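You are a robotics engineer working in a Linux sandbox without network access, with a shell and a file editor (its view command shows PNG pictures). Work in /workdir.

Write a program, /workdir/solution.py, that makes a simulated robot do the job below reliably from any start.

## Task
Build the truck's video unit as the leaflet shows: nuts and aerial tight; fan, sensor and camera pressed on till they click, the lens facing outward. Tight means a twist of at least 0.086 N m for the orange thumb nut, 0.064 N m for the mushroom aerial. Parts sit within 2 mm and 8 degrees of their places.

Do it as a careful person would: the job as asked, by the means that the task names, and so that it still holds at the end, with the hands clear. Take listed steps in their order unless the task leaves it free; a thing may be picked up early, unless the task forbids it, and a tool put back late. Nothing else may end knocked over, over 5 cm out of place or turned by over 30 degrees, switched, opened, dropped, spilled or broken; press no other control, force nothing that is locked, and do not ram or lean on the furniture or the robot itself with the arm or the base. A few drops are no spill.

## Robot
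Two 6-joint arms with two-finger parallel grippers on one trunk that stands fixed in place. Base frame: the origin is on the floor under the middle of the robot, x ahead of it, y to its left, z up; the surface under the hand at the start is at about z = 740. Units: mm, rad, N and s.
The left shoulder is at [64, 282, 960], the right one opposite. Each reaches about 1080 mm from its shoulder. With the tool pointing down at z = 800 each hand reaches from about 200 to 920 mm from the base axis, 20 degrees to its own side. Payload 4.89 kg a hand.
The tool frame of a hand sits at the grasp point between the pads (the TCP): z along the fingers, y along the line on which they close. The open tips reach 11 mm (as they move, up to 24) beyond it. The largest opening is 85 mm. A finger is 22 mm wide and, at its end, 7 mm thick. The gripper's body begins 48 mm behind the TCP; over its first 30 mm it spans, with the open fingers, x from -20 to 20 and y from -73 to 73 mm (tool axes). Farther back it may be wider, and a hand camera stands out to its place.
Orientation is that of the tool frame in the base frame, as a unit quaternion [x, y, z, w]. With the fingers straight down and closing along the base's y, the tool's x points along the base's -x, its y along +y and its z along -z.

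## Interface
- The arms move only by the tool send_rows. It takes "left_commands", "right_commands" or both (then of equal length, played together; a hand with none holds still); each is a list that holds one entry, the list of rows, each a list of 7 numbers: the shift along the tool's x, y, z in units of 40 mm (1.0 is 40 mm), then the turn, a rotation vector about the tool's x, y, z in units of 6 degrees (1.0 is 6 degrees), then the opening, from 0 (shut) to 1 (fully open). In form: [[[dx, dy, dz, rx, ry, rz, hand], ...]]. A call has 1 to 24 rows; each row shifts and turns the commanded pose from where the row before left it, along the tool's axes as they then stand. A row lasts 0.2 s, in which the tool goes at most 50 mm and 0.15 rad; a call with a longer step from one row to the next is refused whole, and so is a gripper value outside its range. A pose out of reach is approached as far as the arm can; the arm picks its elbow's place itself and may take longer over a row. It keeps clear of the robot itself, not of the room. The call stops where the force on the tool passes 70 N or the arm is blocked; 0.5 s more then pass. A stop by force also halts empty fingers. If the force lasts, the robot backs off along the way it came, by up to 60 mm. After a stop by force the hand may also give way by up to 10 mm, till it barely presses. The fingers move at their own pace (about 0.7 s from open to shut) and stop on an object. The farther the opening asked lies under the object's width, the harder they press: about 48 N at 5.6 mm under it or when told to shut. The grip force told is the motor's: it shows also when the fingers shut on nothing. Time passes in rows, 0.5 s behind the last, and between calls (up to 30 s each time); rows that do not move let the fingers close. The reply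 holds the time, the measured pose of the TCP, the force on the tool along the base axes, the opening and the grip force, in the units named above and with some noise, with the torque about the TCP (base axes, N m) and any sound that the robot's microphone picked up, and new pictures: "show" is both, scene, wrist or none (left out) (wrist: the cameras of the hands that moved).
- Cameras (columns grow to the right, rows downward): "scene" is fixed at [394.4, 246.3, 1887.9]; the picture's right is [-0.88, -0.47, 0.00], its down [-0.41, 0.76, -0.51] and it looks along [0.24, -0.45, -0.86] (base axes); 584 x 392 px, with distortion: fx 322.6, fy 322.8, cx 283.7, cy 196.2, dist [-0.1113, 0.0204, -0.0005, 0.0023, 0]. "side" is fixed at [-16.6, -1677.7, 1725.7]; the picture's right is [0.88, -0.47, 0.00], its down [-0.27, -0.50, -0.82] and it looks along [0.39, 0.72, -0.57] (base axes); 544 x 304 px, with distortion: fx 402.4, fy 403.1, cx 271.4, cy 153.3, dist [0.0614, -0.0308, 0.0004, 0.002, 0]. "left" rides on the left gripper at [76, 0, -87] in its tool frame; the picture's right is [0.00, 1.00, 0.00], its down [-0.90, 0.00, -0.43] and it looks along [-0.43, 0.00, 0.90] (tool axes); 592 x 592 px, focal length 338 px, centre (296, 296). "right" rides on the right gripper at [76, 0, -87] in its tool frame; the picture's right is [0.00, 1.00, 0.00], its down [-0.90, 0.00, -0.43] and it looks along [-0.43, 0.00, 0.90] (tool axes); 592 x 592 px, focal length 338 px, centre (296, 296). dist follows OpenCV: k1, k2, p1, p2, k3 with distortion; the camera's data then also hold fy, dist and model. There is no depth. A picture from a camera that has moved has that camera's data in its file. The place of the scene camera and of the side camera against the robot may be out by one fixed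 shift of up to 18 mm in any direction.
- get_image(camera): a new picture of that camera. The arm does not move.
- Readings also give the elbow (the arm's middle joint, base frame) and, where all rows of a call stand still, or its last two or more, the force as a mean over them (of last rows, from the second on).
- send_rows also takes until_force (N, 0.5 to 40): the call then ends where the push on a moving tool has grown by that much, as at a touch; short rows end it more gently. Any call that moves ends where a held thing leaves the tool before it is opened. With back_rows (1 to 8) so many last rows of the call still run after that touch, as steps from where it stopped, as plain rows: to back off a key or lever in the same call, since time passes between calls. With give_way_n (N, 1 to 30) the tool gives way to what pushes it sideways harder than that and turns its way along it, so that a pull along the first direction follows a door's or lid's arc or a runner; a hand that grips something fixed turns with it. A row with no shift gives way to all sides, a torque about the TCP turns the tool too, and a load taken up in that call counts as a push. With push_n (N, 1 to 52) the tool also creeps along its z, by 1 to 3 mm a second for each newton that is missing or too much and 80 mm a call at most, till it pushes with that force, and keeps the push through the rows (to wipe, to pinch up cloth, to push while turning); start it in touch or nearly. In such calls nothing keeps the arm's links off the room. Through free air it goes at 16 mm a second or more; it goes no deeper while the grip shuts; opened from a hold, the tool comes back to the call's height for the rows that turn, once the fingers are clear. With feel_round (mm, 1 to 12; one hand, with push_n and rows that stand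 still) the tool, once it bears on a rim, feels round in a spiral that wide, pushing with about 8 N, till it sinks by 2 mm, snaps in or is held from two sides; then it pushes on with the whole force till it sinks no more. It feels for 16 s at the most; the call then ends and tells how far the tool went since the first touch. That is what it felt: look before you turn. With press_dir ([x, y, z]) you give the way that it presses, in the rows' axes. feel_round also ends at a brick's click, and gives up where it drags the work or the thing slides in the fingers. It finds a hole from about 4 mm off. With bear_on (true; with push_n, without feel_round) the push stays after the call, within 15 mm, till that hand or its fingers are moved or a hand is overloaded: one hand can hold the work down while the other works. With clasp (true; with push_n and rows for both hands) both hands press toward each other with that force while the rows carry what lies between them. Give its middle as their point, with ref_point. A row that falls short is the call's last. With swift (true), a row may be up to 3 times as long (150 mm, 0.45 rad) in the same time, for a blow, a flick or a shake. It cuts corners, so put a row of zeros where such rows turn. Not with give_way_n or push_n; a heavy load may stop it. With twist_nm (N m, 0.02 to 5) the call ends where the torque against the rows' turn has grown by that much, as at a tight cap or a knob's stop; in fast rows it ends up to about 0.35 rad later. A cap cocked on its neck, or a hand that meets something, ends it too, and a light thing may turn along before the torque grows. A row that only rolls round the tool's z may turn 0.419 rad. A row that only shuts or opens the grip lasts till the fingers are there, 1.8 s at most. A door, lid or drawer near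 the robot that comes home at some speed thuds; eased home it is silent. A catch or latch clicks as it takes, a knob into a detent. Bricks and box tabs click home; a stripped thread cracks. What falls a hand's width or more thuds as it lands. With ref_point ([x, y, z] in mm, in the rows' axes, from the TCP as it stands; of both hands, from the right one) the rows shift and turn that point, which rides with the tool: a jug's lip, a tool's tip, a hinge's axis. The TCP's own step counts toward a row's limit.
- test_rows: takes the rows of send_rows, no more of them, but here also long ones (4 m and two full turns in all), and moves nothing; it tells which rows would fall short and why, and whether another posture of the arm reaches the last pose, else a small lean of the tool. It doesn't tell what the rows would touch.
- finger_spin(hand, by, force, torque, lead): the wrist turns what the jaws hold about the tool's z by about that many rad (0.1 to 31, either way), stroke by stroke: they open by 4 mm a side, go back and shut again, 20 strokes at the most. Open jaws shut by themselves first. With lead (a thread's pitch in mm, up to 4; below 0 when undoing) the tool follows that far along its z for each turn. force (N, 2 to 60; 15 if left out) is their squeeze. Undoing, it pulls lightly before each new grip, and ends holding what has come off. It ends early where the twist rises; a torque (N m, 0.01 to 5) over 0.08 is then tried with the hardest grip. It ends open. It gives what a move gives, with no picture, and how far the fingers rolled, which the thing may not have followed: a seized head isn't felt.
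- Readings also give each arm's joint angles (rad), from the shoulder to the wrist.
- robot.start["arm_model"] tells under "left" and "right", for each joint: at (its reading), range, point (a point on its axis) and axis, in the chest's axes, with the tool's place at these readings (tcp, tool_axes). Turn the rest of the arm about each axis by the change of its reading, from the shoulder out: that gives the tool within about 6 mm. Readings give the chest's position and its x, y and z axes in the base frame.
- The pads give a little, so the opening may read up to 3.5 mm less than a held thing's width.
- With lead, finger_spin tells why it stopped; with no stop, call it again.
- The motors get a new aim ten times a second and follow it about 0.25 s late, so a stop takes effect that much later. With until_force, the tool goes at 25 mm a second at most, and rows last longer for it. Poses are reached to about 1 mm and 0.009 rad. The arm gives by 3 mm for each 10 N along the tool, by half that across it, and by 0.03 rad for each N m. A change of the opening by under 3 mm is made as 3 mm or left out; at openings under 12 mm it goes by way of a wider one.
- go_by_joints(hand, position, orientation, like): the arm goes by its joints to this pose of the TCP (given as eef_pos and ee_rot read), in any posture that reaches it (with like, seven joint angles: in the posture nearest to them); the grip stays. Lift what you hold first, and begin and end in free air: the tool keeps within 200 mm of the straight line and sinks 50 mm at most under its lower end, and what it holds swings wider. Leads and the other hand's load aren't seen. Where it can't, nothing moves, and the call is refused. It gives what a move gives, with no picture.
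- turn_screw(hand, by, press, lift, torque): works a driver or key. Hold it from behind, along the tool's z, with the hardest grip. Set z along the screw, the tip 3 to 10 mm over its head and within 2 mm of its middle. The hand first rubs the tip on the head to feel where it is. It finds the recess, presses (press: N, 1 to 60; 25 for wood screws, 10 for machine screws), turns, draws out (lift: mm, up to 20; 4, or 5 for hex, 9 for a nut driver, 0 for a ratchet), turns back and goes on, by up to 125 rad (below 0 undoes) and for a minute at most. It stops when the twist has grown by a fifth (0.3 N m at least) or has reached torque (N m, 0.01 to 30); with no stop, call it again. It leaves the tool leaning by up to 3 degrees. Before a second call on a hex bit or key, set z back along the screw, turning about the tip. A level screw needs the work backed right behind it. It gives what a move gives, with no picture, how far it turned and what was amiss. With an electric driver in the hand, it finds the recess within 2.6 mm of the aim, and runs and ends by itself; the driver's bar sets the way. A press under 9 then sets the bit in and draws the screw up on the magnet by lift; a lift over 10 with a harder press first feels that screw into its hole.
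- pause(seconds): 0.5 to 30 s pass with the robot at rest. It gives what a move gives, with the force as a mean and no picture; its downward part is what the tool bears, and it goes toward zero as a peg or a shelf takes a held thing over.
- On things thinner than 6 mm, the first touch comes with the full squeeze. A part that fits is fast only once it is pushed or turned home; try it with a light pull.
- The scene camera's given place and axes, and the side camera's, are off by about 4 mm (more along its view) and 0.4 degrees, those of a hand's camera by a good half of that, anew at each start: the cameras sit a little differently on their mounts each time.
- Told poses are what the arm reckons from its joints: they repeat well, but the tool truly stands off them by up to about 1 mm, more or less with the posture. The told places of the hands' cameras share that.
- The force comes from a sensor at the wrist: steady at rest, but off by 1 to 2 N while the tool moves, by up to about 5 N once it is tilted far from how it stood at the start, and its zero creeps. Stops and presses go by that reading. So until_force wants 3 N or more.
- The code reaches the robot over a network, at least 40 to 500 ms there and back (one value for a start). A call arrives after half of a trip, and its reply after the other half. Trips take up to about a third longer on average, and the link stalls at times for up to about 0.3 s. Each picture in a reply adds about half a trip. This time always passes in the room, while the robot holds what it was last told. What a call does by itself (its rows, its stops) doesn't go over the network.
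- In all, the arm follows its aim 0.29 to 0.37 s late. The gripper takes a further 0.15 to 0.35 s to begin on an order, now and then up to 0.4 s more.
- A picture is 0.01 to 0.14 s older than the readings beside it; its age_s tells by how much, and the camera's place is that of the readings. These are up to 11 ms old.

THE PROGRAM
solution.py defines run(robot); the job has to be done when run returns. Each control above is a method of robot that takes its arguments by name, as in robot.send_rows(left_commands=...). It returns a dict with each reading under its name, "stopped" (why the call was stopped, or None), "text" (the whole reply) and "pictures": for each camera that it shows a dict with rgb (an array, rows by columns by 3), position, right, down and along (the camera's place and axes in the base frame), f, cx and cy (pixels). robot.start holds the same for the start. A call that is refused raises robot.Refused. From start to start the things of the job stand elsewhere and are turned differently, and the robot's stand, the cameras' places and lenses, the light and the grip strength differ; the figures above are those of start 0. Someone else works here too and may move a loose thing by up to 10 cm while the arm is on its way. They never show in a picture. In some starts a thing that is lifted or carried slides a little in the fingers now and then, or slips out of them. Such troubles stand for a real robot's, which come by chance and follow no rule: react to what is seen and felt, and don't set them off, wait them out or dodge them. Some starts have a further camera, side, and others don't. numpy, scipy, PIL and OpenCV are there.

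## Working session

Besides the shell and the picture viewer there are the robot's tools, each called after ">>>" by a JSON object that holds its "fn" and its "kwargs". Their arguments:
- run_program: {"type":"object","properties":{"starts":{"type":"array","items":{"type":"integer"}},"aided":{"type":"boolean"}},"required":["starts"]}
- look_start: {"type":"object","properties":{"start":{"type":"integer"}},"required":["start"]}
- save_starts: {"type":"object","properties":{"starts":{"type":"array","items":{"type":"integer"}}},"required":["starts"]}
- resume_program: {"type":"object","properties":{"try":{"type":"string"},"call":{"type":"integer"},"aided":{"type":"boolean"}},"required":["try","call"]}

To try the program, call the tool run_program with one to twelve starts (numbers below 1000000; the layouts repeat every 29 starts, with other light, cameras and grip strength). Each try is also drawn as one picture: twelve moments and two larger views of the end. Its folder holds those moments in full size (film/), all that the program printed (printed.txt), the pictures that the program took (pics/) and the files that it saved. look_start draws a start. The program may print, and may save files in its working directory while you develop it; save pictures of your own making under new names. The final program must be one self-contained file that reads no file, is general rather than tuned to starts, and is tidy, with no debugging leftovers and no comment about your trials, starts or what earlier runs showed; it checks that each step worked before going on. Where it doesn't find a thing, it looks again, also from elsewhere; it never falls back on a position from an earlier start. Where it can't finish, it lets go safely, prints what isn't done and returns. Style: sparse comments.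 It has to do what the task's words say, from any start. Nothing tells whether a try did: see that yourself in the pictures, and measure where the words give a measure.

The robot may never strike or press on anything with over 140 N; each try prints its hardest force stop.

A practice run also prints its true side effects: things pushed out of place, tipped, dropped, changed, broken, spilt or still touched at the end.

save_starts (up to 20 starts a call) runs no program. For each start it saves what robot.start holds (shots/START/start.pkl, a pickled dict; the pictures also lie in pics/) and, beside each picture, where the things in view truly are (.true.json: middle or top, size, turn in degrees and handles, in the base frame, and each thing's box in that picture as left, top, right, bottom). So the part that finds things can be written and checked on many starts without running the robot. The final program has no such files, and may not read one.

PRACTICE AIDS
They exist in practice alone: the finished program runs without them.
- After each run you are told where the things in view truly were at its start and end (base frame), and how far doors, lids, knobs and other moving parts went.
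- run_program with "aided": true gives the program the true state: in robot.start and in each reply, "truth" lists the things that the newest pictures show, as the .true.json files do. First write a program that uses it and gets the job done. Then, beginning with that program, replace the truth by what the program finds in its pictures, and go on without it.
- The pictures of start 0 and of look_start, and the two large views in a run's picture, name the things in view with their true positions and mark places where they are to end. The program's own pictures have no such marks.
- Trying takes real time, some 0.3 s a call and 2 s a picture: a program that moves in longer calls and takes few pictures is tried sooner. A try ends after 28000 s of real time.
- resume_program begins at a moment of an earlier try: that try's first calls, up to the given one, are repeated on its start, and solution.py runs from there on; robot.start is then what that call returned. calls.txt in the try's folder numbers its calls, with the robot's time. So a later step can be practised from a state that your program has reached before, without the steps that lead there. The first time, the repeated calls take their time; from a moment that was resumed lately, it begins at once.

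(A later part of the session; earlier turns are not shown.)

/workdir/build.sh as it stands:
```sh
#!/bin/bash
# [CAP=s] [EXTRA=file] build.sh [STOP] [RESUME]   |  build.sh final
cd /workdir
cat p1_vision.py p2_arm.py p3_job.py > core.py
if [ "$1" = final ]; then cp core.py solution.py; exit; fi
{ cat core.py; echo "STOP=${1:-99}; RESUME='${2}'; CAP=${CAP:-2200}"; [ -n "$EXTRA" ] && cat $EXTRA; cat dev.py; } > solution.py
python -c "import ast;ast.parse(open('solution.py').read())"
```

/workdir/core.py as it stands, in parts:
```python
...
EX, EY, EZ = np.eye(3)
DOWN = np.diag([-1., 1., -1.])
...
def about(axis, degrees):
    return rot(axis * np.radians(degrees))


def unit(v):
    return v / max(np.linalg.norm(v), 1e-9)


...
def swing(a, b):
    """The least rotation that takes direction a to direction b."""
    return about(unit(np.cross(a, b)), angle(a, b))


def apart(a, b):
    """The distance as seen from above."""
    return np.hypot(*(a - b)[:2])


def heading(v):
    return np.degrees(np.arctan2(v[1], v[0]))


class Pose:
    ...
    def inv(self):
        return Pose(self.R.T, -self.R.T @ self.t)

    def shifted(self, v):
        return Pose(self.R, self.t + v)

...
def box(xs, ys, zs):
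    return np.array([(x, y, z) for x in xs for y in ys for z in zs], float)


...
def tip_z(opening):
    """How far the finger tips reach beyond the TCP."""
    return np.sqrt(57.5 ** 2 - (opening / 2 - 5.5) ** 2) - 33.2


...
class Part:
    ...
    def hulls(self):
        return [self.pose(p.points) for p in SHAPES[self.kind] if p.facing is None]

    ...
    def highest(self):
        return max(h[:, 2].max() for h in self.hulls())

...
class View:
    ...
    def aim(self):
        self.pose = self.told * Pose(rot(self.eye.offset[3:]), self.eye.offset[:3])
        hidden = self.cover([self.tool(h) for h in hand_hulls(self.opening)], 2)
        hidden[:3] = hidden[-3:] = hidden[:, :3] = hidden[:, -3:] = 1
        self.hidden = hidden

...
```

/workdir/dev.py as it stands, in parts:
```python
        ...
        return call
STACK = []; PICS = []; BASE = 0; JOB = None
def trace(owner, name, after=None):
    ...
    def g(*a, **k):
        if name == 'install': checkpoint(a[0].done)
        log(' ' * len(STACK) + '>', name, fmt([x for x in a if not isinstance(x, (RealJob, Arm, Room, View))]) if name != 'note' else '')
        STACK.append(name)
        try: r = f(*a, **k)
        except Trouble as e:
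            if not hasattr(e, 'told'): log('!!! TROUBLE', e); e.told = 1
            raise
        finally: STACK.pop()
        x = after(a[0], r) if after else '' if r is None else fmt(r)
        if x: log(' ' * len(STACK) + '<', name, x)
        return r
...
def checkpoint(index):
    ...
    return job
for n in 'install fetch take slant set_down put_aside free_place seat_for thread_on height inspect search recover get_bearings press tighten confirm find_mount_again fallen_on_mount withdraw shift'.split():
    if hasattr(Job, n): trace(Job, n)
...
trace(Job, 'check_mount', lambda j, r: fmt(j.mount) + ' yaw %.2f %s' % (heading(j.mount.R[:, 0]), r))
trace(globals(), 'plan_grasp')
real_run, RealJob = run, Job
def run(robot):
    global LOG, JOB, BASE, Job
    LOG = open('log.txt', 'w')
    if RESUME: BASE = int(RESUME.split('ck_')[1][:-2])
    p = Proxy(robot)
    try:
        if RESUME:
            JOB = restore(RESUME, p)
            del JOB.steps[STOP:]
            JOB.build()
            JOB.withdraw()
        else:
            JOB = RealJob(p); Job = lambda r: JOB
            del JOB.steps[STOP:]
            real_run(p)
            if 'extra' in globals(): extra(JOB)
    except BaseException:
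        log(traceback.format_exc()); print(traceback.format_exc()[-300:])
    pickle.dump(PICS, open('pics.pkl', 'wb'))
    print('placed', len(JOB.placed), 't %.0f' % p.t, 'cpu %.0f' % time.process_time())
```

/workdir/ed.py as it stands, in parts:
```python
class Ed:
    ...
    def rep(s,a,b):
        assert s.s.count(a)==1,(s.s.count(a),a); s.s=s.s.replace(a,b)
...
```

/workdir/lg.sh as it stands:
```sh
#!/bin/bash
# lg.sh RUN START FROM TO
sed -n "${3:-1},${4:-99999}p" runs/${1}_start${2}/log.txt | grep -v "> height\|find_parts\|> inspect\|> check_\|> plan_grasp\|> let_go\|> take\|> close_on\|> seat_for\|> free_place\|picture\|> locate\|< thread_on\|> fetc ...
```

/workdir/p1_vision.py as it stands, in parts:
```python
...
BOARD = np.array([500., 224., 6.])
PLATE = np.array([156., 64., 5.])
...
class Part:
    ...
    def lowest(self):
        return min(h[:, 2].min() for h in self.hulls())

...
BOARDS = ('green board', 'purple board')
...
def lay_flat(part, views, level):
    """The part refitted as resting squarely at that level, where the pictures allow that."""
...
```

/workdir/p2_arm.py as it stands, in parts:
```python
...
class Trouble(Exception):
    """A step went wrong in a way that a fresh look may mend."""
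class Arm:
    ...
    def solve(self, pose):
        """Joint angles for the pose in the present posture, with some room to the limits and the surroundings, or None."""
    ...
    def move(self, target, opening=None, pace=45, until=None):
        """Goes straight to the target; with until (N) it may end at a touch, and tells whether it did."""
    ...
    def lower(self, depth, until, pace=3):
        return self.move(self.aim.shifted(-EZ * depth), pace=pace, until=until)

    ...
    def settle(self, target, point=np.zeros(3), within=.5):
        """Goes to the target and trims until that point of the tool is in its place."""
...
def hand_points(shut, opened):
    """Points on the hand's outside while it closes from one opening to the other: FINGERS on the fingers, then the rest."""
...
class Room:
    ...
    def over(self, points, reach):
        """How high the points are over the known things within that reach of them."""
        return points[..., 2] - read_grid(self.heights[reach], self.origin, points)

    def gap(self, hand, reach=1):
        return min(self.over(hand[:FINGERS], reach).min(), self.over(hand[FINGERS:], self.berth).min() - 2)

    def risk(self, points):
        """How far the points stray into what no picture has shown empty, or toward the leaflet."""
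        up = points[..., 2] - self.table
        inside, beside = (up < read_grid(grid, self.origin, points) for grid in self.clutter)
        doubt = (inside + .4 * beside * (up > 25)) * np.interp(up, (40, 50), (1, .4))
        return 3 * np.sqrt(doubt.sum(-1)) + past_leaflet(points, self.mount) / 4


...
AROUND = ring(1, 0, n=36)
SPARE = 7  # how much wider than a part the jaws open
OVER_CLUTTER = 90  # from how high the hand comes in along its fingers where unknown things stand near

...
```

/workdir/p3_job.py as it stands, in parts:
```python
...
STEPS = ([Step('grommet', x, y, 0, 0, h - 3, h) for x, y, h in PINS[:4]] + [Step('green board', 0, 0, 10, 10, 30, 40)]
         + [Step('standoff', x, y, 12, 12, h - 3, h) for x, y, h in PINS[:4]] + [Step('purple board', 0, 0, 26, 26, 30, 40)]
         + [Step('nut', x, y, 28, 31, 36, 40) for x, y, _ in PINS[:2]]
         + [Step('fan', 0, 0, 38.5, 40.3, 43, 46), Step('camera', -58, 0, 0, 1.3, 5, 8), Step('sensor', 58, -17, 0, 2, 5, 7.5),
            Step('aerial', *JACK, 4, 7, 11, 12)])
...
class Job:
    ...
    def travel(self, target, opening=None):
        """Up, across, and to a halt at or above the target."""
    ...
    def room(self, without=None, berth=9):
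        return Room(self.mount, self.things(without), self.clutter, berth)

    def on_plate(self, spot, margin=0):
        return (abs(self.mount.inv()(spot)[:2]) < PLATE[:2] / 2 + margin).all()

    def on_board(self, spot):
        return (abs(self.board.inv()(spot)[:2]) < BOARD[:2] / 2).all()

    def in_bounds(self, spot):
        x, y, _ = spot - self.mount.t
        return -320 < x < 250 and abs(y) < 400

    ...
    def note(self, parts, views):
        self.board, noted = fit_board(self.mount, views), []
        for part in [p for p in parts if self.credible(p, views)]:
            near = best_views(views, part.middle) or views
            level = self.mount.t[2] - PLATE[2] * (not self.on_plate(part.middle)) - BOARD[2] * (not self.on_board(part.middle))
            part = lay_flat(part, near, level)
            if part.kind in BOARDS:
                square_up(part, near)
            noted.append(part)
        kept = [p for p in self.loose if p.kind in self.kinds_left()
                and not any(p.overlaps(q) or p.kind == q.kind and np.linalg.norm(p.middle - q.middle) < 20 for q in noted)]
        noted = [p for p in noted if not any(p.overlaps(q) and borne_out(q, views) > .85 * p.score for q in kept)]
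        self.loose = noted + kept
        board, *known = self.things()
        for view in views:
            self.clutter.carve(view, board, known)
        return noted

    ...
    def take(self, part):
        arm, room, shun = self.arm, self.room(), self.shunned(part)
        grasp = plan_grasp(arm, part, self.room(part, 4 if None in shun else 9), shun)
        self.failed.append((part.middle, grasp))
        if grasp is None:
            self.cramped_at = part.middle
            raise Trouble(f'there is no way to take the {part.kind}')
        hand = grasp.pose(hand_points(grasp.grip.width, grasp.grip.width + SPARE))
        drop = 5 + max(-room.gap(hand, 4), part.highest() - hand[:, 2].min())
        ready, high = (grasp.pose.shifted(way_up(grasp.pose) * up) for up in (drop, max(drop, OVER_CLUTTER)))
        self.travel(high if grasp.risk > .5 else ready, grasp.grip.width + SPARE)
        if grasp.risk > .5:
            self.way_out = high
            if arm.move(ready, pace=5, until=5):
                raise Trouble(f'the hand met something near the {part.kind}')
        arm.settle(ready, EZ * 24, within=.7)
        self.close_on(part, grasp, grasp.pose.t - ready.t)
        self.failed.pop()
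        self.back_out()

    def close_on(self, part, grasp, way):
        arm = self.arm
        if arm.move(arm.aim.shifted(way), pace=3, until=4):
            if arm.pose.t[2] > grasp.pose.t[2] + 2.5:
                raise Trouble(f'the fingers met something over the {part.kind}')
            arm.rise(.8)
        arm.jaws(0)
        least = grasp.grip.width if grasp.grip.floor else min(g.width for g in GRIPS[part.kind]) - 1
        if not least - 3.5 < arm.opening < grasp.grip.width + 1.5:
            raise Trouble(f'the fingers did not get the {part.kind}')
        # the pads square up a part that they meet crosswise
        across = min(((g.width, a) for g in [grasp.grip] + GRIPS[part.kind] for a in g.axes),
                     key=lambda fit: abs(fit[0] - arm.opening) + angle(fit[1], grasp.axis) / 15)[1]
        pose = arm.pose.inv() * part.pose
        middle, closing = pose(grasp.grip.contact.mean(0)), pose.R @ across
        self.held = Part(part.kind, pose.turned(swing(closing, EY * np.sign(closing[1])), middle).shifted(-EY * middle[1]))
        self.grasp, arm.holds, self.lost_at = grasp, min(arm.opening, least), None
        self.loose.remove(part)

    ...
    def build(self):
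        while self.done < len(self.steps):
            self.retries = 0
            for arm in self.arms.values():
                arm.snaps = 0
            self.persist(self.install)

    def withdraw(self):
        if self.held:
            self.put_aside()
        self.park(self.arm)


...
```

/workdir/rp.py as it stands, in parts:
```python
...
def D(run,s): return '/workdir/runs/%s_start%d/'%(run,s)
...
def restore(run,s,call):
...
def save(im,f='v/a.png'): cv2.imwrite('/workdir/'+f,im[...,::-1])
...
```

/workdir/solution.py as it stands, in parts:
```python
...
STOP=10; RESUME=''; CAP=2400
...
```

```bash
cd /workdir && cat ed.py && cat > e1.py <<'EOF'
from ed import Ed
d = Ed('dev.py')
d.rep("        if name == 'install': checkpoint(a[0].done)\n", "        if name == 'install': checkpoint(a[0].done)\n        if name == 'install' and a[0].done >= STOP: raise Halt\n")
d.rep("STACK = []; PICS", "class Halt(Exception): pass\nSTACK = []; PICS")
d.rep("            del JOB.steps[STOP:]\n            JOB.build()\n", "            JOB.steps += STEPS[len(JOB.steps):]\n            JOB.build()\n")
d.rep("            del JOB.steps[STOP:]\n", "")
d.rep("    except BaseException:\n", "    except Halt:\n        JOB.withdraw()\n    except BaseException:\n")
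d.rep("withdraw shift'", "withdraw shift draw_out'")
d.rep("trace(globals(), 'plan_grasp')", "trace(globals(), 'plan_grasp')\nif 'plan_drag' in globals(): trace(globals(), 'plan_drag')")
d.save()

a = Ed('p2_arm.py')
a.s += '''

def plan_drag(arm, part, room):
    """A pose with the shut finger tips on top of the part, and the shift that draws it toward the open; or None."""
    body, hand = np.vstack(part.hulls()), hand_points(0, 0)
    core, top = (body + part.middle) / 2, body[body[:, 2] > part.highest() - .4]
    top = np.vstack(np.linspace(top, top.mean(0), 4))

    def hindrance(way):
        return -sum(np.minimum(room.over(core + way * s, reach), 0).mean() for s in (.25, .5, 1, 1.5) for reach in (2, 4, 9))

    way, options = min(DRAG * AROUND, key=hindrance), []
    for yaw, offset in product(range(0, 360, 30), box(np.arange(-12, 13, 3), np.arange(-8, 9, 2), [-tip_z(0)])):
        pose = Pose(about(EZ, yaw) @ DOWN, top.mean(0)) * Pose(np.eye(3), offset)
        cover = (abs(pose.inv()(top)[:, :2]) < (10.5, 6.5)).all(1).mean()
        path = [pose(hand) + way * s for s in (0, .25, .5, 1)]
        if cover > .2 and min(map(room.gap, path)) > 1:
            options.append((room.risk(path[0]) - 10 * cover - .3 * min(room.gap(path[0], 2), 0), len(options), pose))
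    return next(((pose, way) for _, _, pose in sorted(options) if arm.solve(pose) is not None), None)
'''
a.rep("OVER_CLUTTER = 90", "DRAG = 22  # how far a part is drawn that can't be gripped where it is\nOVER_CLUTTER = 90")
a.save()

j = Ed('p3_job.py')
j.rep('''        self.failed.append((part.middle, grasp))
        if grasp is None:
''', '''        self.failed.append((part.middle, grasp))
        if len(shun) % 2 and (grasp is None or len(shun) > 1) and self.on_board(part.middle) and part.score > .25:
            self.draw_out(part)
        if grasp is None:
''')
j.rep('''    def close_on(self''', '''    def draw_out(self, part):
        """Draws a wedged part toward the open with the shut finger tips, if they can get at it."""
        arm = self.arm
        if drag := plan_drag(arm, part, self.room(part, 4)):
            self.travel(drag[0], 0)
            arm.settle(drag[0].shifted(EZ * 5), EZ * 24)
            if arm.lower(9, until=3, pace=1):
                arm.move(arm.aim.shifted(drag[1]), pace=3, until=8)
            self.lost_at = part.middle
            raise Trouble(f'the {part.kind} was wedged and has been drawn aside')

    def close_on(self''')
j.save()
EOF
python e1.py && ./build.sh 10 && cat > m11.py <<'EOF'
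from rp import *
import sys
for run,s,call,x in [('036',166,543,0),('036',167,609,0),('036',167,644,0),('036',172,519,0),('036',173,807,0),('036',174,440,0)]:
    L=[l.strip() for l in open(D(run,s)+'log.txt')]
    seen=False
    for t in L:
        g=re.match(r'#(\d+) picture',t)
        if g and int(g[1])>=call: seen=True
        g=re.match(r'< locate <standoff (\S+) (\S+) (\S+) ax\[(.*?)\] s(\S+) ',t)
        if g and seen: break
    job=restore(run,s,call)
    ax=unit(np.array(g[4].split(),float)); c=np.array(g.group(1,2,3),float)
    R=swing(EZ,ax); part=Part('standoff',Pose(R,c-7*ax),.4)
    job.loose=[p for p in job.loose if apart(p.middle,c)>8]
    r=plan_drag(job.arm,part,job.room(part,4))
    Mi=job.mount.inv()
    print(s,call,Mi(c).round(1),(Mi.R@ax).round(1),r and (Mi(r[0](EZ*tip_z(0))).round(1),heading(Mi.R@r[0].R[:,0]).round(),(Mi.R@r[1]).round()))
EOF
time python m11.py; for s in 166 167 172 173; do grep -n "CHECKP\|no way" runs/036_start$s/log.txt | grep -B1 -m1 "no way"; done
```

```text
class Ed:
    def __init__(s,f): s.f=f; s.s=open(f).read()
    def rep(s,a,b):
        assert s.s.count(a)==1,(s.s.count(a),a); s.s=s.s.replace(a,b)
    def between(s,a,b,new):
        i=s.s.index(a); j=s.s.index(b,i); s.s=s.s[:i]+new+s.s[j:]
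    def save(s): open(s.f,'w').write(s.s)
166 543 [-2.5 17.9 17.4] [-0.   1.   0.1] (array([ 1.4, 33.5, 22.8]), np.float64(-90.0), array([-0., 22.,  0.]))
167 609 [23.3 13.  18.7] [-0.  0.  1.] (array([32.9,  7.8, 25.8]), np.float64(-30.0), array([ 11., -19.,  -0.]))
167 644 [23.2  0.8 18.1] [-0.  0.  1.] (array([29. , -1.3, 25.1]), np.float64(-0.0), array([ 14., -17.,  -0.]))
172 519 [-4.7 15.9 18.3] [-0.  -0.1  1. ] (array([-3.9, 15.1, 25.5]), np.float64(-90.0), array([ 8., 21.,  0.]))
173 807 [  4.1 -16.5  19.4] [-1.   0.2  0.1] (array([ 3.8, -9.3, 25.1]), np.float64(-90.0), array([ -8., -21.,   0.]))
174 440 [39.2 -5.1 -0.2] [-0.8  0.6  0.1] (array([40. ,  3. ,  5.1]), np.float64(-0.0), array([  4., -22.,   0.]))
942:CHECKPOINT call 510 step 7 t641 cpu 22
1004:!!! TROUBLE there is no way to take the standoff
1024:CHECKPOINT call 573 step 7 t890 cpu 27
1073:!!! TROUBLE there is no way to take the standoff
958:CHECKPOINT call 513 step 8 t739 cpu 21
975:!!! TROUBLE there is no way to take the standoff
1356:CHECKPOINT call 742 step 8 t1048 cpu 29
1440:!!! TROUBLE there is no way to take the standoff
real	0m1.685s
user	0m1.706s
sys	0m0.088s
```

```bash
cd /workdir && sed -n 300,689p p1_vision.py
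```

```text
def outline(pieces, pose, view, hidden=None):
    """Yields each piece with the points and picture normals of its visible outline."""
    eye = pose.inv()(view.pose.t)
    shown = []
    for piece in pieces:
        if piece.facing is not None and unit(eye - piece.points.mean(0)) @ piece.facing < .25:
            continue
        points = pose(piece.points)
        pixels = view.project(points)
        order = cv2.convexHull(np.float32(pixels), returnPoints=False)[:, 0]
        points, pixels = points[order], pixels[order]
        edge = np.roll(pixels, -1, 0) - pixels
        length = np.hypot(*edge.T) + 1e-9
        shown.append((piece, points, pixels, length, edge[:, ::-1] * [1, -1] / length[:, None]))
    for piece, points, _, length, normals in shown:
        if piece.colour is None:
            continue
        ends = np.cumsum(length)
        count = int(np.clip(ends[-1] / 2.5, 12, 48 + ends[-1] / 12))
        s = (np.arange(count) + .5) * ends[-1] / count
        k = np.searchsorted(ends, s)
        back = ((ends[k] - s) / length[k])[:, None]
        spots = points[k] * back + points[(k + 1) % len(points)] * (1 - back)
        pixels = view.project(spots)
        keep = view.sees(pixels, hidden)
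        for other, _, corners, _, sides in shown:
            if other is piece or other.facing is not None or (piece.facing is not None and other is pieces[0]):
                continue
            if other.colour == piece.colour or not in_front(piece, other, eye):
                keep &= (pixels @ sides.T - (corners * sides).sum(1)).max(1) > .8
        if keep.any():
            yield piece, spots[keep], normals[k][keep]


def edges(view, colour, spots, normals, span):
    """How far along each normal the colour's edge lies, in pixels, and how clear it is."""
    steps = np.arange(-span - 3, span + 3.1, .5)
    rgb = view.sample(view.project(spots)[:, None] + normals[:, None] * steps[:, None])
    a, b, light = tones(rgb, view.eye.wood)
    slope = np.linalg.norm(rgb[:, 6:-4] - rgb[:, 4:-6], axis=2) / np.sqrt(rgb[:, 5:-5].mean(2) + 20)
    here, before, after = slope[:, 1:-1], slope[:, :-2], slope[:, 2:]

    def inside(v):
        return (v[:, 1:-11] + v[:, 3:-9]) / 2

    def outside(v):
        return (v[:, 9:-3] + v[:, 11:-1]) / 2

    if colour == 'hole':
        bright = np.log(rgb.max(2) + 4)
        step = np.clip((outside(bright) - inside(bright)) * 3, 0, 1)
    elif colour == 'crease':
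        step = np.full(here.shape, .5)
    else:
        like = likeness(colour, a, b, light)
        own = np.maximum(like, rgb.max(2) >= GLARE) if colour == 'brass' else like
        step = inside(own) * (1 - (.3 if colour == 'white' else .9) * outside(like))
    clear = (.03 + step) * here / (here + 1) * ((here >= before) & (here > after))
    best = (clear * np.sqrt(here) * np.exp(-.5 * (steps[6:-6] / span) ** 2)).argmax(1)
    pick = np.arange(len(best)), best
    bend = np.minimum(before[pick] - 2 * here[pick] + after[pick], -1e-6)
    return steps[6:-6][best] + np.clip(.25 * (before[pick] - after[pick]) / bend, -.3, .3), clear[pick]


def matches(kind, pose, view, span, riders=()):
    """Outline points, their picture rates, edge offsets, weights, and which of them bound a solid."""
    rows, hidden = [], view.hidden
    for part in [r.within(pose) for r in sorted(riders, key=Part.highest, reverse=True)] + [Part(kind, pose)]:
        for piece, spots, normals in outline(SHAPES[part.kind], part.pose, view, hidden):
            if riders and piece.colour in ('hole', 'gold'):
                continue
            offset, weight = edges(view, piece.colour, spots, normals, span)
            rate = view.rate(spots, normals)
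            if part.kind == 'plate':
                weight *= rate[:, 2] > -.1  # where its side shows, the edge is double
            rows.append((spots, rate, offset, weight, np.full(len(spots), piece.colour not in ('hole', 'crease', 'gold'))))
        if riders:
            hidden = hidden | view.cover(part.hulls(), 2)
    return [np.concatenate(c) for c in zip(*rows)]


def fit(kind, pose, views, shift=(8, 8, 4), turn=(25, 25, 25), axes=np.eye(3), spans=(6, 4, 3, 2, 2), riders=()):
    """Draws a shape onto its edges in the views; shift (mm) and turn (degrees) say how freely along the given axes."""
    frame = np.kron(np.eye(2), axes)
    prior = np.zeros((7, 7))
    prior[:6, :6] = frame @ np.diag(1 / np.r_[shift, np.radians(turn)] ** 2) @ frame.T
    prior[6, 6] = 1 / .15 ** 2
    part, total = Part(kind, pose), np.zeros(7)
    for span in spans:
        found = [m for m in (matches(kind, part.pose, v, span, riders) for v in views) if m]
        if not found:
            return Part(kind, pose)
        spots, rate, offset, weight, solid = (np.concatenate(c) for c in zip(*found))
        J = np.c_[rate, np.cross(spots - part.middle, rate), solid]
        offset, step = offset - solid * total[6], np.zeros(7)
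        for scale in (.7 * span, .4 * span, .25 * span):
            w = weight / (1 + ((offset - J @ step) / scale) ** 2) ** 2
            step = np.linalg.solve((J.T * w) @ J + prior, (J.T * w) @ offset - prior @ total)
        total += step
        part.pose = part.pose.turned(rot(step[3:6]), part.middle).shifted(step[:3])
        part.score = (weight * np.exp(-.5 * ((offset - J @ step) / .6) ** 2)).sum() / (len(weight) + 8)
    return part


# ---------------------------------------------------------------- finding the parts

# the colour that gives a part away, and that patch's least and greatest area (mm2)
CLUES = {
    'green board': ('green', 1000, 3600), 'purple board': ('purple', 1000, 3600), 'aerial': ('red', 220, 700),
    'fan': ('black', 500, 1700), 'sensor': ('brass', 270, 750), 'camera': ('jet', 30, 330),
    'nut': ('orange', 130, 520), 'grommet': ('red', 55, 280), 'standoff': ('brass', 35, 260),
}
SENSOR_BASE = ('grey', 600, 800)
SPACERS = ('grommet', 'standoff')
ROUND = SPACERS + ('nut', 'aerial')
DISCS = ('fan', 'sensor')
BOARDS = ('green board', 'purple board')


def patches(view, mask, z, streak=0):
    """The middle, area and long direction of each patch of a mask, as if it lay at height z; streaks that thin (mm) are cut off."""
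    mask = np.uint8(mask)
    for operation, size in ((cv2.MORPH_OPEN, 3), (cv2.MORPH_CLOSE, 3), (cv2.MORPH_OPEN, int(streak * view.f / (view.pose.t[2] - z)) | 1)):
        mask = cv2.morphologyEx(mask, operation, np.ones((size, size), np.uint8))
    for contour in cv2.findContours(mask, cv2.RETR_EXTERNAL, cv2.CHAIN_APPROX_SIMPLE)[0]:
        pixels = cv2.convexHull(contour)[:, 0]
        flat = np.float32(view.at_height(pixels, z)[:, :2])
        middle, size, yaw = cv2.minAreaRect(flat)
        yield np.r_[middle, z], cv2.contourArea(flat), yaw + 90 * (size[1] > size[0])


def guesses(kind, view, spot, yaw, level, tumbled):
    """Poses in which a part, resting or tumbled at that level, could show its telling colour at that spot of the view."""
    def put(R, anchor):
        part = Part(kind, Pose(R, -R @ np.array(anchor, float)))
        return part.pose.shifted(view.at_height(view.project(spot), level - part.lowest()))

    middle = EZ * HEIGHT[kind] / 2
    if tumbled:
        spins, anchor = ((0, 22, 45, 68), EZ) if kind in BOARDS else ((0,), middle)
        turns = [(lean, a) for lean in (20, 40, 60, 80, 100, 120, 140, 160) for a in range(0, 360, 20)] + [(180, 0)]
        return [put(about(EZ, a) @ about(EY, lean) @ about(EZ, spin), anchor) for lean, a in turns for spin in spins]
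    if kind in BOARDS:
        return [put(about(EZ, yaw), (0, 0, 2))]
    if kind in DISCS:
        return [put(about(EZ, a) @ about(EY, lean), 1.3 * middle) for lean, a in [(0, 0)] + [(20, a) for a in range(0, 360, 45)]]
    if kind == 'camera':
        leans = [about(EY, a) for a in (-45, -22, 0, 22, 45, 68, 90, 158, 180)] + [about(EX, a) for a in (-90, -45, -22, 22, 45, 90)]
        return [put(about(EZ, a) @ lean, (-15, 0, 18)) for a in range(0, 360, 15) for lean in leans]
    if kind == 'aerial':
        return [put(about(EZ, a) @ about(EY, resting_tilt(kind)), (0, 0, 57)) for a in range(0, 360, 6)] + [put(np.eye(3), (0, 0, 60))]
    leans = [(90, a) for a in range(0, 360 if kind == 'nut' else 180, 45)] + [(55, a) for a in range(0, 360, 45) if kind == 'nut']
    return [put(about(EZ, a) @ about(EY, lean), middle) for lean, a in [(0, 0)] + leans]


def wrong_face(kind, pose, view):
    """Whether a close view shows the plain underside of a board or the fan where the pose has its top, or the reverse."""
    eye = pose.inv()(view.pose.t)
    spots = pose(ring(4, 1) if kind in BOARDS else ring(10.5, HEIGHT[kind] * (eye[2] > 0), n=36))
    pixels = view.project(spots)
    if kind not in BOARDS + ('fan',) or np.linalg.norm(eye) > 250 or abs(unit(eye)[2]) < .4 or not view.sees(pixels).all():
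        return False
    shade = np.log(view.sample(pixels[None])[0].mean(1).clip(0) + 4)
    plain = view.share(CLUES[kind][0], spots) > .6 if kind in BOARDS else np.median(abs(shade - np.roll(shade, 2))) < .15
    return plain == (eye[2] > 0)


def colour_match(kind, pose, views):
    """How well the pieces' places in the views coincide with patches of their colours, from 0 to 1."""
    solids = [p for p in SHAPES[kind] if p.facing is None]
    both, either = np.zeros((2, len(solids)))
    for view in views:
        eye = pose.inv()(view.pose.t)
        pixels = [view.project(pose(p.points)) for p in solids]
        every = np.vstack(pixels)
        low = np.clip(every.min(0) - 4, 0, None).astype(int)
        window = np.s_[low[1]:max(int(every[:, 1].max()) + 5, 0), low[0]:max(int(every[:, 0].max()) + 5, 0)]
        seen = view.hidden[window] == 0
        if not seen.any():
            continue
        label = np.zeros(seen.shape, np.uint8)
        for i in sorted(range(len(solids)), key=lambda i: sum(in_front(solids[i], o, eye) for o in solids if o is not solids[i])):
            cv2.fillConvexPoly(label, cv2.convexHull(np.int32(pixels[i] - low + .5)), i + 1)
        for i, piece in enumerate(solids):
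            if piece.colour:
                mine = np.isin(label, [k + 1 for k, p in enumerate(solids) if p.colour == piece.colour]) & seen
                shown = view.mask(piece.colour, window) & seen
                glare = view.rgb[window].max(2) >= GLARE if piece.colour == 'brass' else False
                both[i] += (mine & (shown | glare)).sum()
                either[i] += (mine | shown & (piece.colour != 'white')).sum()
    match = np.mean((both / np.maximum(either, 1))[[p.colour is not None for p in solids]])
    return match * .4 ** sum(wrong_face(kind, pose, view) for view in views)


def rated(part, views):
    part.score *= colour_match(part.kind, part.pose, views) ** .5
    return part


def fit_best(kind, poses, views):
    """The best of the fits that start from these poses; its score joins edges and colours."""
    if len(poses) > 20:
        match = np.array([colour_match(kind, p, views) for p in poses])
        poses = [poses[i] for i in np.argsort(-match)[:3 if kind == 'aerial' else 160] if match[i] > .3] or poses[:1]
    rounds = [(160, (12, 8)), (24, (9, 6, 4))] if kind == 'camera' or len(poses) > 24 else [(24, (7, 5, 3))]
    tries = [Part(kind, p) for p in poses]
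    for count, spans in rounds + [(3, (4, 3, 2, 2))]:
        tries = sorted((rated(fit(kind, p.pose, views, (8, 8, 6), spans=spans), views) for p in tries[:count]), key=lambda p: -p.score)
    return tries[0]


def resting_tilt(kind):
    """The angle between the vertical and the axis of a round part that lies on its side."""
    return 86.5 if kind == 'aerial' else 90


def lay_flat(part, views, level):
    """The part refitted as resting squarely at that level, where the pictures allow that."""
    tilt = angle(part.axis, EZ)
    rest = 0 if tilt < 45 or part.kind not in ROUND else resting_tilt(part.kind)
    if part.kind in SPACERS + DISCS and tilt > 135:
        rest = 180
    if abs(tilt - rest) > (15 if part.kind in SPACERS else 10 if part.kind == 'nut' else 6):
        return part
    flat = Part(part.kind, part.pose.turned(about(unit(np.cross(EZ, part.axis)), rest - tilt), part.middle))
    sight = part.middle - np.mean([v.pose.t for v in views], 0)
    if abs(level - flat.lowest()) > 4:
        return part
    flat = fit(part.kind, flat.pose.shifted(sight * (level - flat.lowest()) / sight[2]), views, (3, 3, .01), (.01, .01, 10), spans=(4, 3, 2, 2))
    flat.flat = True
    return flat if rated(flat, views).score > .75 * part.score else part


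def best_views(views, spot, count=3):
    around = spot + ring(9, 0, n=6)
    usable = [v for v in views if v.sees(v.project(around)).sum() >= 4]
    return sorted(usable, key=lambda v: np.linalg.norm(v.pose.t - spot) + 40 * (~v.sees(v.project(around))).sum())[:count]


def borne_out(part, views):
    """An earlier sighting's score, as far as these views bear it out."""
    near = best_views(views, part.middle)
    return min(part.score, fit_best(part.kind, [part.pose], near).score) if near else part.score


def distinct(parts):
    parts = sorted(parts, key=lambda p: -p.score)
    return [p for i, p in enumerate(parts) if not any(p.overlaps(q) for q in parts[:i])]


def find_parts(views, wanted, known, kinds, fallen=False, levels=(TABLE_Z + 3,)):
    """All loose parts that the views show where wanted(spot) holds, past the known hulls; fallen ones may lie any way up."""
    taken = [v.cover(known, 2) | v.hidden for v in views]
    parts = []
    for kind, (colour, smallest, largest) in [(kind, CLUES[kind]) for kind in kinds] + [('sensor', SENSOR_BASE)] * (fallen and 'sensor' in kinds):
        z, tried = np.mean(levels) + (18 if kind == 'camera' else 8), []
        may_tumble = fallen and kind in BOARDS + DISCS
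        smallest *= .35 if may_tumble else 1
        while True:
            spots = [(v, spot, yaw) for v, used in zip(views, taken)
                     for spot, area, yaw in patches(v, v.mask(colour) & (used == 0), z, 6 * (kind == 'fan'))
                     if smallest < area < largest and wanted(spot) and all(np.linalg.norm(spot - t) > 4 for t in tried)]
            if not spots:
                break
            view, spot, yaw = min(spots, key=lambda s: np.linalg.norm(s[1] - s[0].pose.t))
            tried.append(spot)
            near = best_views(views, spot)
            if not near:
                continue
            fits = [fit_best(kind, guesses(kind, view, spot, yaw, level, False), near) for level in levels]
            if may_tumble and all(p.score < .3 for p in fits):
                fits += [fit_best(kind, guesses(kind, view, spot, yaw, level, True), near) for level in levels]
            part = max(fits, key=lambda p: p.score)
            if part.score > (.22 if may_tumble else .18) and min(levels) - 8 < part.lowest() < max(levels) + 13:
                parts.append(part)
                for v, used in zip(views, taken):
                    used |= v.cover(part.hulls(), 2)
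    return distinct(parts)


def square_up(part, views):
    """Turns a board's frame by quarters till its white chips lie as in the leaflet."""
    chips = np.array([(x, y, 2) for x, y in WHITE_CHIPS[part.kind]])

    def whiteness(pose):
        pixels = [view.project(pose(chips)) for view in views]
        return np.concatenate([np.log(v.sample(p[None])[0].min(1).clip(8))[v.sees(p)] for v, p in zip(views, pixels)] + [[3]]).mean()

    part.pose = max((part.pose * Pose(about(EZ, a), np.zeros(3)) for a in range(0, 360, 90)), key=whiteness)


# ---------------------------------------------------------------- the mount; its x points to the rear, its origin is on the plate

JACK = (62, 17)
PINS = [(*STUDS[0], 40), (*STUDS[1], 40), (*STUDS[2], 33.3), (*STUDS[3], 33.3), (-58, -6, 8), (-58, 6, 8), (58, -17, 7.5)]
FITTINGS = [lathe((1.8, 0), (1.8, h), x=x, y=y) for x, y, h in PINS] + [lathe((6, 0), (6, 12), x=JACK[0], y=JACK[1])]
PEGS = [(side * x, -75, 3) for side in (-1, 1) for x in (95, 135, 175, 215)] + [(205, 70, 5)]
FIXTURE = ([slab(*BOARD[:2], 6, -11, -5)] + [lathe((2, -5), (2, h), x=x, y=y) for x, y, h in PEGS]
           + [box((sx * 64, sx * 84.5), (sy * 18, sy * 38.5), (-5, 1)) for sx in (-1, 1) for sy in (-1, 1)])


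def find_mount(view):
    """The blue plate that has the board all round it, or None."""
    z = TABLE_Z + BOARD[2] + PLATE[2]
    around = np.vstack([box(np.linspace(-70, 70, 12), (-50, 50), [-5]), box((-97, 97), np.linspace(-30, 30, 5), [-5])])
    for spot, area, yaw in patches(view, view.mask('blue') & (view.hidden == 0), z):
        pose = Pose(about(EZ, yaw), spot)
        if .75 < area / (PLATE[0] * PLATE[1]) < 1.3 and view.share('warm', pose(around)) > .6:
            return fit('plate', pose, [view], shift=(8, 8, 2), turn=(.01, .01, 10), spans=(8, 5, 3)).pose


def fit_board(pose, views):
    """The wooden board's pose, drawn onto its edges in the views."""
    sides = [(box(np.arange(-240, 241, 6), [s * BOARD[1] / 2], [-5]), s * EY) for s in (-1, 1)]
    sides += [(box([s * BOARD[0] / 2], np.arange(-102, 103, 6), [-5]), s * EX) for s in (-1, 1)]
    prior, total = np.diag(np.array([4, 4, .02]) ** -2.), np.zeros(3)
    for span in (24, 14, 8, 4, 3):
        rows = []
        for view in views:
            for points, outward in sides:
                spots, outward = pose(points), pose.R @ outward
                spots -= EZ * BOARD[2] * ((view.pose.t - spots[0]) @ outward > 0)  # a side that shows is wood too
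                spots = spots[view.sees(view.project(spots)) & (view.depth(spots) > 50)]
                if len(spots):
                    along = view.project(spots + np.cross(outward, EZ)) - view.project(spots)
                    normals = along[:, ::-1] * [1, -1] / np.hypot(*along.T)[:, None]
                    normals *= np.sign(view.rate(spots, normals) @ outward)[:, None]
                    rate = view.rate(spots, normals)
                    rows.append((np.c_[rate[:, :2], np.cross(spots - pose.t, rate)[:, 2]], *edges(view, 'wood', spots, normals, span)))
        if not rows:
            break
        J, offset, weight = (np.concatenate(c) for c in zip(*rows))
        step = np.zeros(3)
        for scale in (.7 * span, .4 * span, .25 * span):
            w = weight / (1 + ((offset - J @ step) / scale) ** 2) ** 2
            step = np.linalg.solve((J.T * w) @ J + prior, (J.T * w) @ offset - prior @ total)
        total += step
        pose = pose.turned(rot(EZ * step[2]), pose.t).shifted(np.r_[step[:2], 0])
    return pose


def guess_wood(eye, view):
    """Guesses the board's colour from the greys that fill most of a wide view."""
    ratios = np.transpose(tones(np.float32(view.rgb[view.hidden == 0][::7]), np.zeros(3))[:2])
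    grey = Eye().wood[:2] - WARMTH
    for reach in (.16, .12, .08, .06):
        grey = np.median(np.vstack([grey, ratios[np.linalg.norm(ratios - grey, axis=1) < reach]]), 0)
    eye.wood[:2] = grey + WARMTH


def learn_wood(eye, mount, views):
    points = mount(box(np.arange(-120, 121, 4), np.r_[-100:-45:4, 48:102:4], [-5]))
    seen = np.vstack([v.sample(v.project(points)[None])[0][v.sees(v.project(points))] for v in views])
    eye.wood = np.median(tones(seen, np.zeros(3)), 1).astype(np.float32)
    for view in views:
        view.bits = None


def calibrate(eye, mount, views):
    """Solves for the plate's pose and the camera's offset on the hand together; returns the plate's pose."""
    sigma = np.r_[20, 20, 5, .2, [2.5] * 3, [.004] * 3, .3, [.25] * 3 * len(views)]
    total = np.zeros(len(sigma))
    for span in (12, 9, 6, 4, 3, 2, 2):
        rows = []
        for i, view in enumerate(views):
            found = matches('plate', mount, view, span)
            if found:
                spots, rate, offset, weight, _ = found
                J = np.zeros((len(spots), len(sigma)))
                J[:, :3] = J[:, 11 + 3 * i:14 + 3 * i] = rate
                J[:, 3] = np.cross(spots - mount.t, rate)[:, 2]
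                J[:, 4:7] = -rate @ view.pose.R
                J[:, 7:10] = -np.cross(spots - view.pose.t, rate) @ view.pose.R
                J[:, 10] = 1
                rows.append((J, offset - J[:, 10:] @ total[10:], weight))
        J, offset, weight = (np.concatenate(c) for c in zip(*rows))
        step = np.zeros(len(sigma))
        for scale in (span, .5 * span, .25 * span):
            w = weight / (1 + ((offset - J @ step) / scale) ** 2) ** 2
            step = np.linalg.solve((J.T * w) @ J + np.diag(sigma ** -2), (J.T * w) @ offset - total / sigma ** 2)
        total += step
        mount = mount.turned(rot(EZ * step[3]), mount.t).shifted(step[:3])
        eye.offset = eye.offset + step[4:10]
        for view in views:
            view.aim()
    jack = ring(3.5, 4, *JACK)
    ends = [mount, mount * Pose(about(EZ, 180), np.zeros(3))]
    return max(ends, key=lambda m: sum(v.share('brass', m(jack)) for v in views))
```

```bash
cd /workdir && cat > e1.py <<'EOF'
from ed import Ed
v = Ed('p1_vision.py')
v.rep("    if abs(level - flat.lowest()) > 4:\n", "    if not -14 < flat.lowest() - level < 4:\n")
v.save()
j = Ed('p3_job.py')
j.rep('''            level = self.mount.t[2] - PLATE[2] * (not self.on_plate(part.middle)) - BOARD[2] * (not self.on_board(part.middle))
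            part = lay_flat(part, near, level)
''', '''            part = lay_flat(part, near, self.level_under(part.middle))
''')
j.rep('''    def in_bounds(self''', '''    def level_under(self, spot):
        x, y, z = self.mount.inv()(spot)
        decks = [p.pose.t[2] + 2 for p in self.placed if p.kind in BOARDS and max(abs(x), abs(y)) < 26 and p.pose.t[2] < z]
        return self.mount.t[2] + max(decks, default=-PLATE[2] * (not self.on_plate(spot)) - BOARD[2] * (not self.on_board(spot)))

    def in_bounds(self''')
j.save()
a = Ed('p2_arm.py')
a.rep('''        if cover > .2 and min(map(room.gap, path)) > 1:
            options.append((room.risk(path[0]) - 10 * cover - .3 * min(room.gap(path[0], 2), 0), len(options), pose))
''', '''        if cover > .2 and (gap := min(map(room.gap, path))) > 1:
            options.append((room.risk(path[0]) - 10 * cover - 3 * min(gap, 2.5) - .3 * min(room.gap(path[0], 2), 0), len(options), pose))
''')
a.save()
EOF
python e1.py && CAP=1500 ./build.sh 8 /workdir/runs/036_start166/ck_510.z && python m11.py
```

```text
166 543 [-2.5 17.9 17.4] [-0.   1.   0.1] (array([ 1.4, 33.5, 22.8]), np.float64(-90.0), array([-0., 22.,  0.]))
167 609 [23.3 13.  18.7] [-0.  0.  1.] (array([32.9,  7.8, 25.8]), np.float64(-30.0), array([ 11., -19.,  -0.]))
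167 644 [23.2  0.8 18.1] [-0.  0.  1.] (array([29. , -1.3, 25.1]), np.float64(-0.0), array([ 14., -17.,  -0.]))
172 519 [-4.7 15.9 18.3] [-0.  -0.1  1. ] (array([-0.9, 18.1, 25.5]), np.float64(-0.0), array([ 8., 21.,  0.]))
173 807 [  4.1 -16.5  19.4] [-1.   0.2  0.1] (array([  0.6, -24.1,  25.1]), np.float64(-60.0), array([ -8., -21.,   0.]))
174 440 [39.2 -5.1 -0.2] [-0.8  0.6  0.1] (array([40. ,  3. ,  5.1]), np.float64(-0.0), array([  4., -22.,   0.]))
```

>>> {"fn": "resume_program", "kwargs": {"try": "036_start166", "call": 510, "aided": true}}

```text
start 166: the program ran to its end; ended at 775 s after 98 calls; force stops 0; side effects: none; picture: runs/037_start166/film.png
truly, at the start (base frame, mm): red grommet middle [817.0, 234.0, 751.0], turned 155.0 degrees; brass standoff middle [676.0, 176.0, 753.0], turned -16.0 degrees; red grommet middle [701.0, 319.0, 745.0], turned 92.0 degrees; brass standoff middle [815.0, -89.0, 753.0], turned -142.0 degrees; red grommet middle [849.0, -18.0, 751.0], turned -15.0 degrees; brass standoff middle [717.0, -192.0, 753.0], turned -126.0 degrees; red grommet middle [777.0, 215.0, 751.0], turned -78.0 degrees; brass standoff middle [884.0, -205.0, 745.0], turned 21.0 degrees; green power board middle [756.0, 272.0, 752.0], turned -2.0 degrees; purple transmitter board middle [692.0, 12.0, 756.0], turned -89.0 degrees; orange thumb nut middle [849.0, -167.0, 754.0], turned -97.0 degrees; orange thumb nut middle [663.0, 77.0, 754.0], turned -159.0 degrees; round fan middle [639.0, 242.0, 749.0], turned 153.0 degrees; white camera middle [897.0, 212.0, 754.0], turned 81.0 degrees; yellow position sensor middle [741.0, -56.0, 753.0], turned 159.0 degrees; mushroom aerial middle [720.0, -148.0, 755.0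], turned 111.0 degrees
truly, at the end (base frame, mm): red grommet middle [784.0, 35.0, 756.0], turned 99.0 degrees; brass standoff middle [744.0, 75.0, 770.0], turned -15.0 degrees; brass standoff middle [784.0, 34.0, 770.0], turned 147.0 degrees; red grommet middle [745.0, 35.0, 756.0], turned -92.0 degrees; brass standoff middle [783.0, 58.0, 768.0], turned -90.0 degrees; brass standoff middle [784.0, 75.0, 770.0], turned -148.0 degrees; green power board middle [764.0, 55.0, 767.0], turned -90.0 degrees; purple transmitter board middle [692.0, 12.0, 756.0], turned -89.0 degrees; orange thumb nut middle [849.0, -167.0, 754.0], turned -97.0 degrees; orange thumb nut middle [691.0, 99.0, 754.0], turned -151.0 degrees; round fan middle [639.0, 242.0, 749.0], turned 153.0 degrees; white camera middle [897.0, 212.0, 754.0], turned 81.0 degrees; yellow position sensor middle [741.0, -56.0, 753.0], turned 159.0 degrees; mushroom aerial middle [719.0, -147.0, 755.0], turned 111.0 degrees; caddy middle [682.0, 417.0, 757.0], turned -90.0 degrees; folded club t-shirt middle [701.0, -328.0, 771.0], turned -89.0 degrees
there is no way to take the standoff; trying again
placed 8 t 775 cpu 11
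```

```bash
cd /workdir && grep -n CHECKP runs/037_start166/log.txt; ls runs/037_start166/; ck=$(ls runs/037_start166/ck_*.z | sort -t_ -k3 -n | tail -1); echo $ck; CAP=1500 ./build.sh 9 /workdir/$ck; head -3 runs/037_start166/calls.txt; tail -4 runs/037_start166/calls.txt
```

```text
1:CHECKPOINT call 510 step 7 t0 cpu 1
76:CHECKPOINT call 550 step 7 t698 cpu 8
186:CHECKPOINT call 606 step 8 t770 cpu 11
calls.txt
ck_510.z
ck_550.z
ck_606.z
film
film.png
log.txt
pics
pics.pkl
printed.txt
solution.py
runs/037_start166/ck_606.z
1 1.6 s send_rows
2 3.1 s send_rows
3 4.8 s send_rows
605 770.2 s pause
606 770.2 s get_image
607 771.5 s send_rows
608 774.8 s send_rows
```

>>> {"fn": "resume_program", "kwargs": {"try": "037_start166", "call": 606, "aided": true}}

```text
start 166: the program ran to its end; ended at 851 s after 55 calls; force stops 0; side effects: none; picture: runs/038_start166/film.png
truly, at the start (base frame, mm): red grommet middle [817.0, 234.0, 751.0], turned 155.0 degrees; brass standoff middle [676.0, 176.0, 753.0], turned -16.0 degrees; red grommet middle [701.0, 319.0, 745.0], turned 92.0 degrees; brass standoff middle [815.0, -89.0, 753.0], turned -142.0 degrees; red grommet middle [849.0, -18.0, 751.0], turned -15.0 degrees; brass standoff middle [717.0, -192.0, 753.0], turned -126.0 degrees; red grommet middle [777.0, 215.0, 751.0], turned -78.0 degrees; brass standoff middle [884.0, -205.0, 745.0], turned 21.0 degrees; green power board middle [756.0, 272.0, 752.0], turned -2.0 degrees; purple transmitter board middle [692.0, 12.0, 756.0], turned -89.0 degrees; orange thumb nut middle [849.0, -167.0, 754.0], turned -97.0 degrees; orange thumb nut middle [663.0, 77.0, 754.0], turned -159.0 degrees; round fan middle [639.0, 242.0, 749.0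], turned 153.0 degrees; white camera middle [897.0, 212.0, 754.0], turned 81.0 degrees; yellow position sensor middle [741.0, -56.0, 753.0], turned 159.0 degrees; mushroom aerial middle [720.0, -148.0, 755.0], turned 111.0 degrees
truly, at the end (base frame, mm): red grommet middle [784.0, 35.0, 756.0], turned 99.0 degrees; brass standoff middle [744.0, 75.0, 770.0], turned -15.0 degrees; brass standoff middle [785.0, 34.0, 770.0], turned 147.0 degrees; brass standoff middle [745.0, 35.0, 770.0], turned 174.0 degrees; brass standoff middle [784.0, 75.0, 770.0], turned -148.0 degrees; green power board middle [764.0, 55.0, 767.0], turned -90.0 degrees; purple transmitter board middle [692.0, 12.0, 756.0], turned -89.0 degrees; orange thumb nut middle [849.0, -167.0, 754.0], turned -97.0 degrees; orange thumb nut middle [691.0, 99.0, 754.0], turned -151.0 degrees; round fan middle [639.0, 242.0, 749.0], turned 153.0 degrees; white camera middle [897.0, 212.0, 754.0], turned 81.0 degrees; yellow position sensor middle [741.0, -56.0, 753.0], turned 159.0 degrees; mushroom aerial middle [719.0, -147.0, 755.0], turned 111.0 degrees; caddy middle [682.0, 417.0, 757.0], turned -90.0 degrees; folded club t-shirt middle [701.0, -328.0, 771.0], turned -89.0 degrees; folded club t-shirt middle [699.0, -336.0, 750.0], turned -91.0 degrees
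the standoff was wedged and has been drawn aside; trying again
placed 9 t 851 cpu 11
```

```bash
cd /workdir && W=210 ./lg.sh 038 166 1 75; CAP=1500 ./build.sh 9 /workdir/runs/036_start172/ck_513.z
```

```text
CHECKPOINT call 606 step 8 t0 cpu 1
> install []
#607 t773.2 left=11 -> [849.5, 58.0, 871.6] F[-0.9, 0.5, -0.8] w84.6 
#610 t775.5 left=2 -> [781.6, 28.1, 872.4] F[-0.6, 0.0, -0.5] w84.6 
> fallen_on_mount [[View, View], standoff, [<purple board 691.4 11.6 752.7 ax[-0. 0. 1.] s0.53 low746.6>, <nut 689.7 99.9 750.0 ax[-0.48 0.88 -0.04] s0.50 low741.5>, <sensor 740.5 -56.2 754.4 ax[-0.01 0.06 1. ]
< fallen_on_mount [<standoff 782.6 57.2 767.5 ax[ 0.99 -0.01 0.16] s0.40 low761.4>]
> note 
< note [<purple board 691.4 11.6 752.2 ax[0. 0. 1.] s0.52 low746.2>, <nut 690.0 98.5 754.2 ax[-0.48 0.87 0. ] s0.45 low746.2>, <standoff 782.0 57.2 768.2 ax[1. 0.01 0. ] s0.36 low763.2>, <sensor 740.5 -56.7 753
< inspect [<standoff 782.0 57.2 768.2 ax[1. 0.01 0. ] s0.36 low763.2>]
< locate <standoff 782.0 57.2 768.2 ax[1. 0.01 0. ] s0.36 low763.2> truth [783.0, 58.0, 768.0] tilt 90 yaw -90.0
> draw_out [<standoff 782.0 57.2 768.2 ax[1. 0.01 0. ] s0.36 low763.2>]
> plan_drag [<standoff 782.0 57.2 768.2 ax[1. 0.01 0. ] s0.36 low763.2>]
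< plan_drag [P(785.0 55.4 797.2|z[ 0. 0. -1.] h180), [22. 0. 0.]]
#613 t779.2 left=2 -> [784.6, 55.8, 831.7] F[-0.3, 0.3, 0.2] w0.0 
#614 t780.2 left=1 -> [785.0, 55.6, 803.3] F[-1.3, 0.3, 0.4] w0.0 
#615 t782.6 left=9 until_force=3 -> [784.6, 55.9, 796.0] F[-0.6, 0.8, 1.3] w0.0 stopped in row 9: TOUCH
#616 t785.0 left=8 until_force=8 -> [806.1, 55.9, 795.1] F[-0.6, 0.4, -0.9] w0.0 
!!! TROUBLE the standoff was wedged and has been drawn aside
> recover []
#617 t786.3 left=1 -> [805.9, 56.2, 796.3] F[-0.9, 0.4, -0.3] w8.2 
#618 t787.4 left=2 -> [806.1, 56.0, 830.7] F[-0.5, 0.2, -0.3] w8.2 
CHECKPOINT call 618 step 8 t787 cpu 2
> install []
> search [standoff]
#619 t789.1 left=2 -> [770.9, 12.6, 891.1] F[-0.4, 0.2, -0.2] w85.0 
#622 t791.6 left=3 -> [851.6, 102.9, 891.6] F[-0.6, 0.4, -0.1] w85.0 
> note 
< note [<nut 848.4 -167.7 754.2 ax[-0.99 0.11 -0. ] s0.58 low746.2>, <purple board 691.0 11.7 752.2 ax[0. 0. 1.] s0.51 low746.2>, <standoff 816.9 68.3 751.2 ax[0.73 0.68 0. ] s0.50 low746.2>, <nut 689.6 98.8 75
#625 t800.7 left=2 -> [884.0, 68.9, 846.8] F[-1.2, 0.5, 0.2] w85.0 
#628 t803.0 left=2 -> [815.8, 38.9, 846.2] F[-0.4, -0.4, -0.5] w85.0 
> note 
< note [<standoff 817.0 68.1 751.2 ax[0.73 0.68 0. ] s0.49 low746.2>]
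< inspect [<standoff 817.0 68.1 751.2 ax[0.73 0.68 0. ] s0.49 low746.2>]
< locate <standoff 817.0 68.1 751.2 ax[0.73 0.68 0. ] s0.49 low746.2> truth [818.0, 69.0, 751.0] tilt 90 yaw -47.0
< plan_grasp G(P(818.7 69.2 771.8|z[-0.01 0.01 -1. ] h-137) w10 cost0.8 risk0.0)
#631 t807.0 left=6 -> [818.7, 68.9, 832.0] F[-0.6, -0.3, -0.2] w17.2 
#632 t808.1 left=2 -> [818.6, 69.3, 785.6] F[-0.2, 0.6, 0.0] w17.2 
#633 t809.9 left=5 until_force=4 -> [818.7, 69.6, 771.3] F[-0.3, 0.1, 0.3] w17.2 
#634 t811.2 left=1 -> [818.7, 69.6, 771.2] F[-0.1, 0.1, -0.1] w10.1 
< close_on <standoff 2.3 0.0 20.0 ax[-1. -0. 0.] s0.00 low15.0>
> slant []
< free_place P(800.7 179.0 751.2|z[-0.87 -0.5 0. ] h10)
> set_down [P(800.7 179.0 751.2|z[-0.87 -0.5 0. ] h10)]
#635 t812.5 left=3 -> [818.9, 69.4, 832.2] F[-0.6, 0.2, -1.1] w10.1 
#636 t814.0 left=3 -> [796.5, 176.8, 831.9] F[-0.4, 0.0, -1.4] w10.1 
< check_hold <standoff 2.2 0.0 20.0 ax[ 1. 0. -0.] s0.41 low15.0>
#639 t816.3 left=2 -> [796.9, 176.4, 783.2] F[-0.1, -0.1, -0.3] w10.1 
#640 t818.1 left=7 until_force=3 -> [796.9, 176.5, 771.3] F[-1.2, 0.1, 1.2] w10.1 stopped in row 6: TOUCH
#641 t819.4 left=1 -> [796.9, 176.5, 771.3] F[-1.4, 0.1, 0.5] w16.8 
< set_down <standoff 795.1 175.5 751.1 ax[-0.87 -0.5 -0.01] s1.00 low746.1>
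#642 t820.3 left=1 -> [797.1, 176.6, 774.4] F[-0.5, 0.4, -0.6] w16.8 
#643 t822.0 left=5 -> [787.7, 171.6, 775.9] F[-0.4, 1.2, -1.4] w16.8 
#644 t823.0 left=1 until_force=4 -> [787.7, 171.6, 772.8] F[-0.4, 1.3, -0.7] w16.8 
#645 t824.5 left=1 -> [787.7, 171.6, 772.8] F[-0.7, 1.4, -0.5] w10.1 
```

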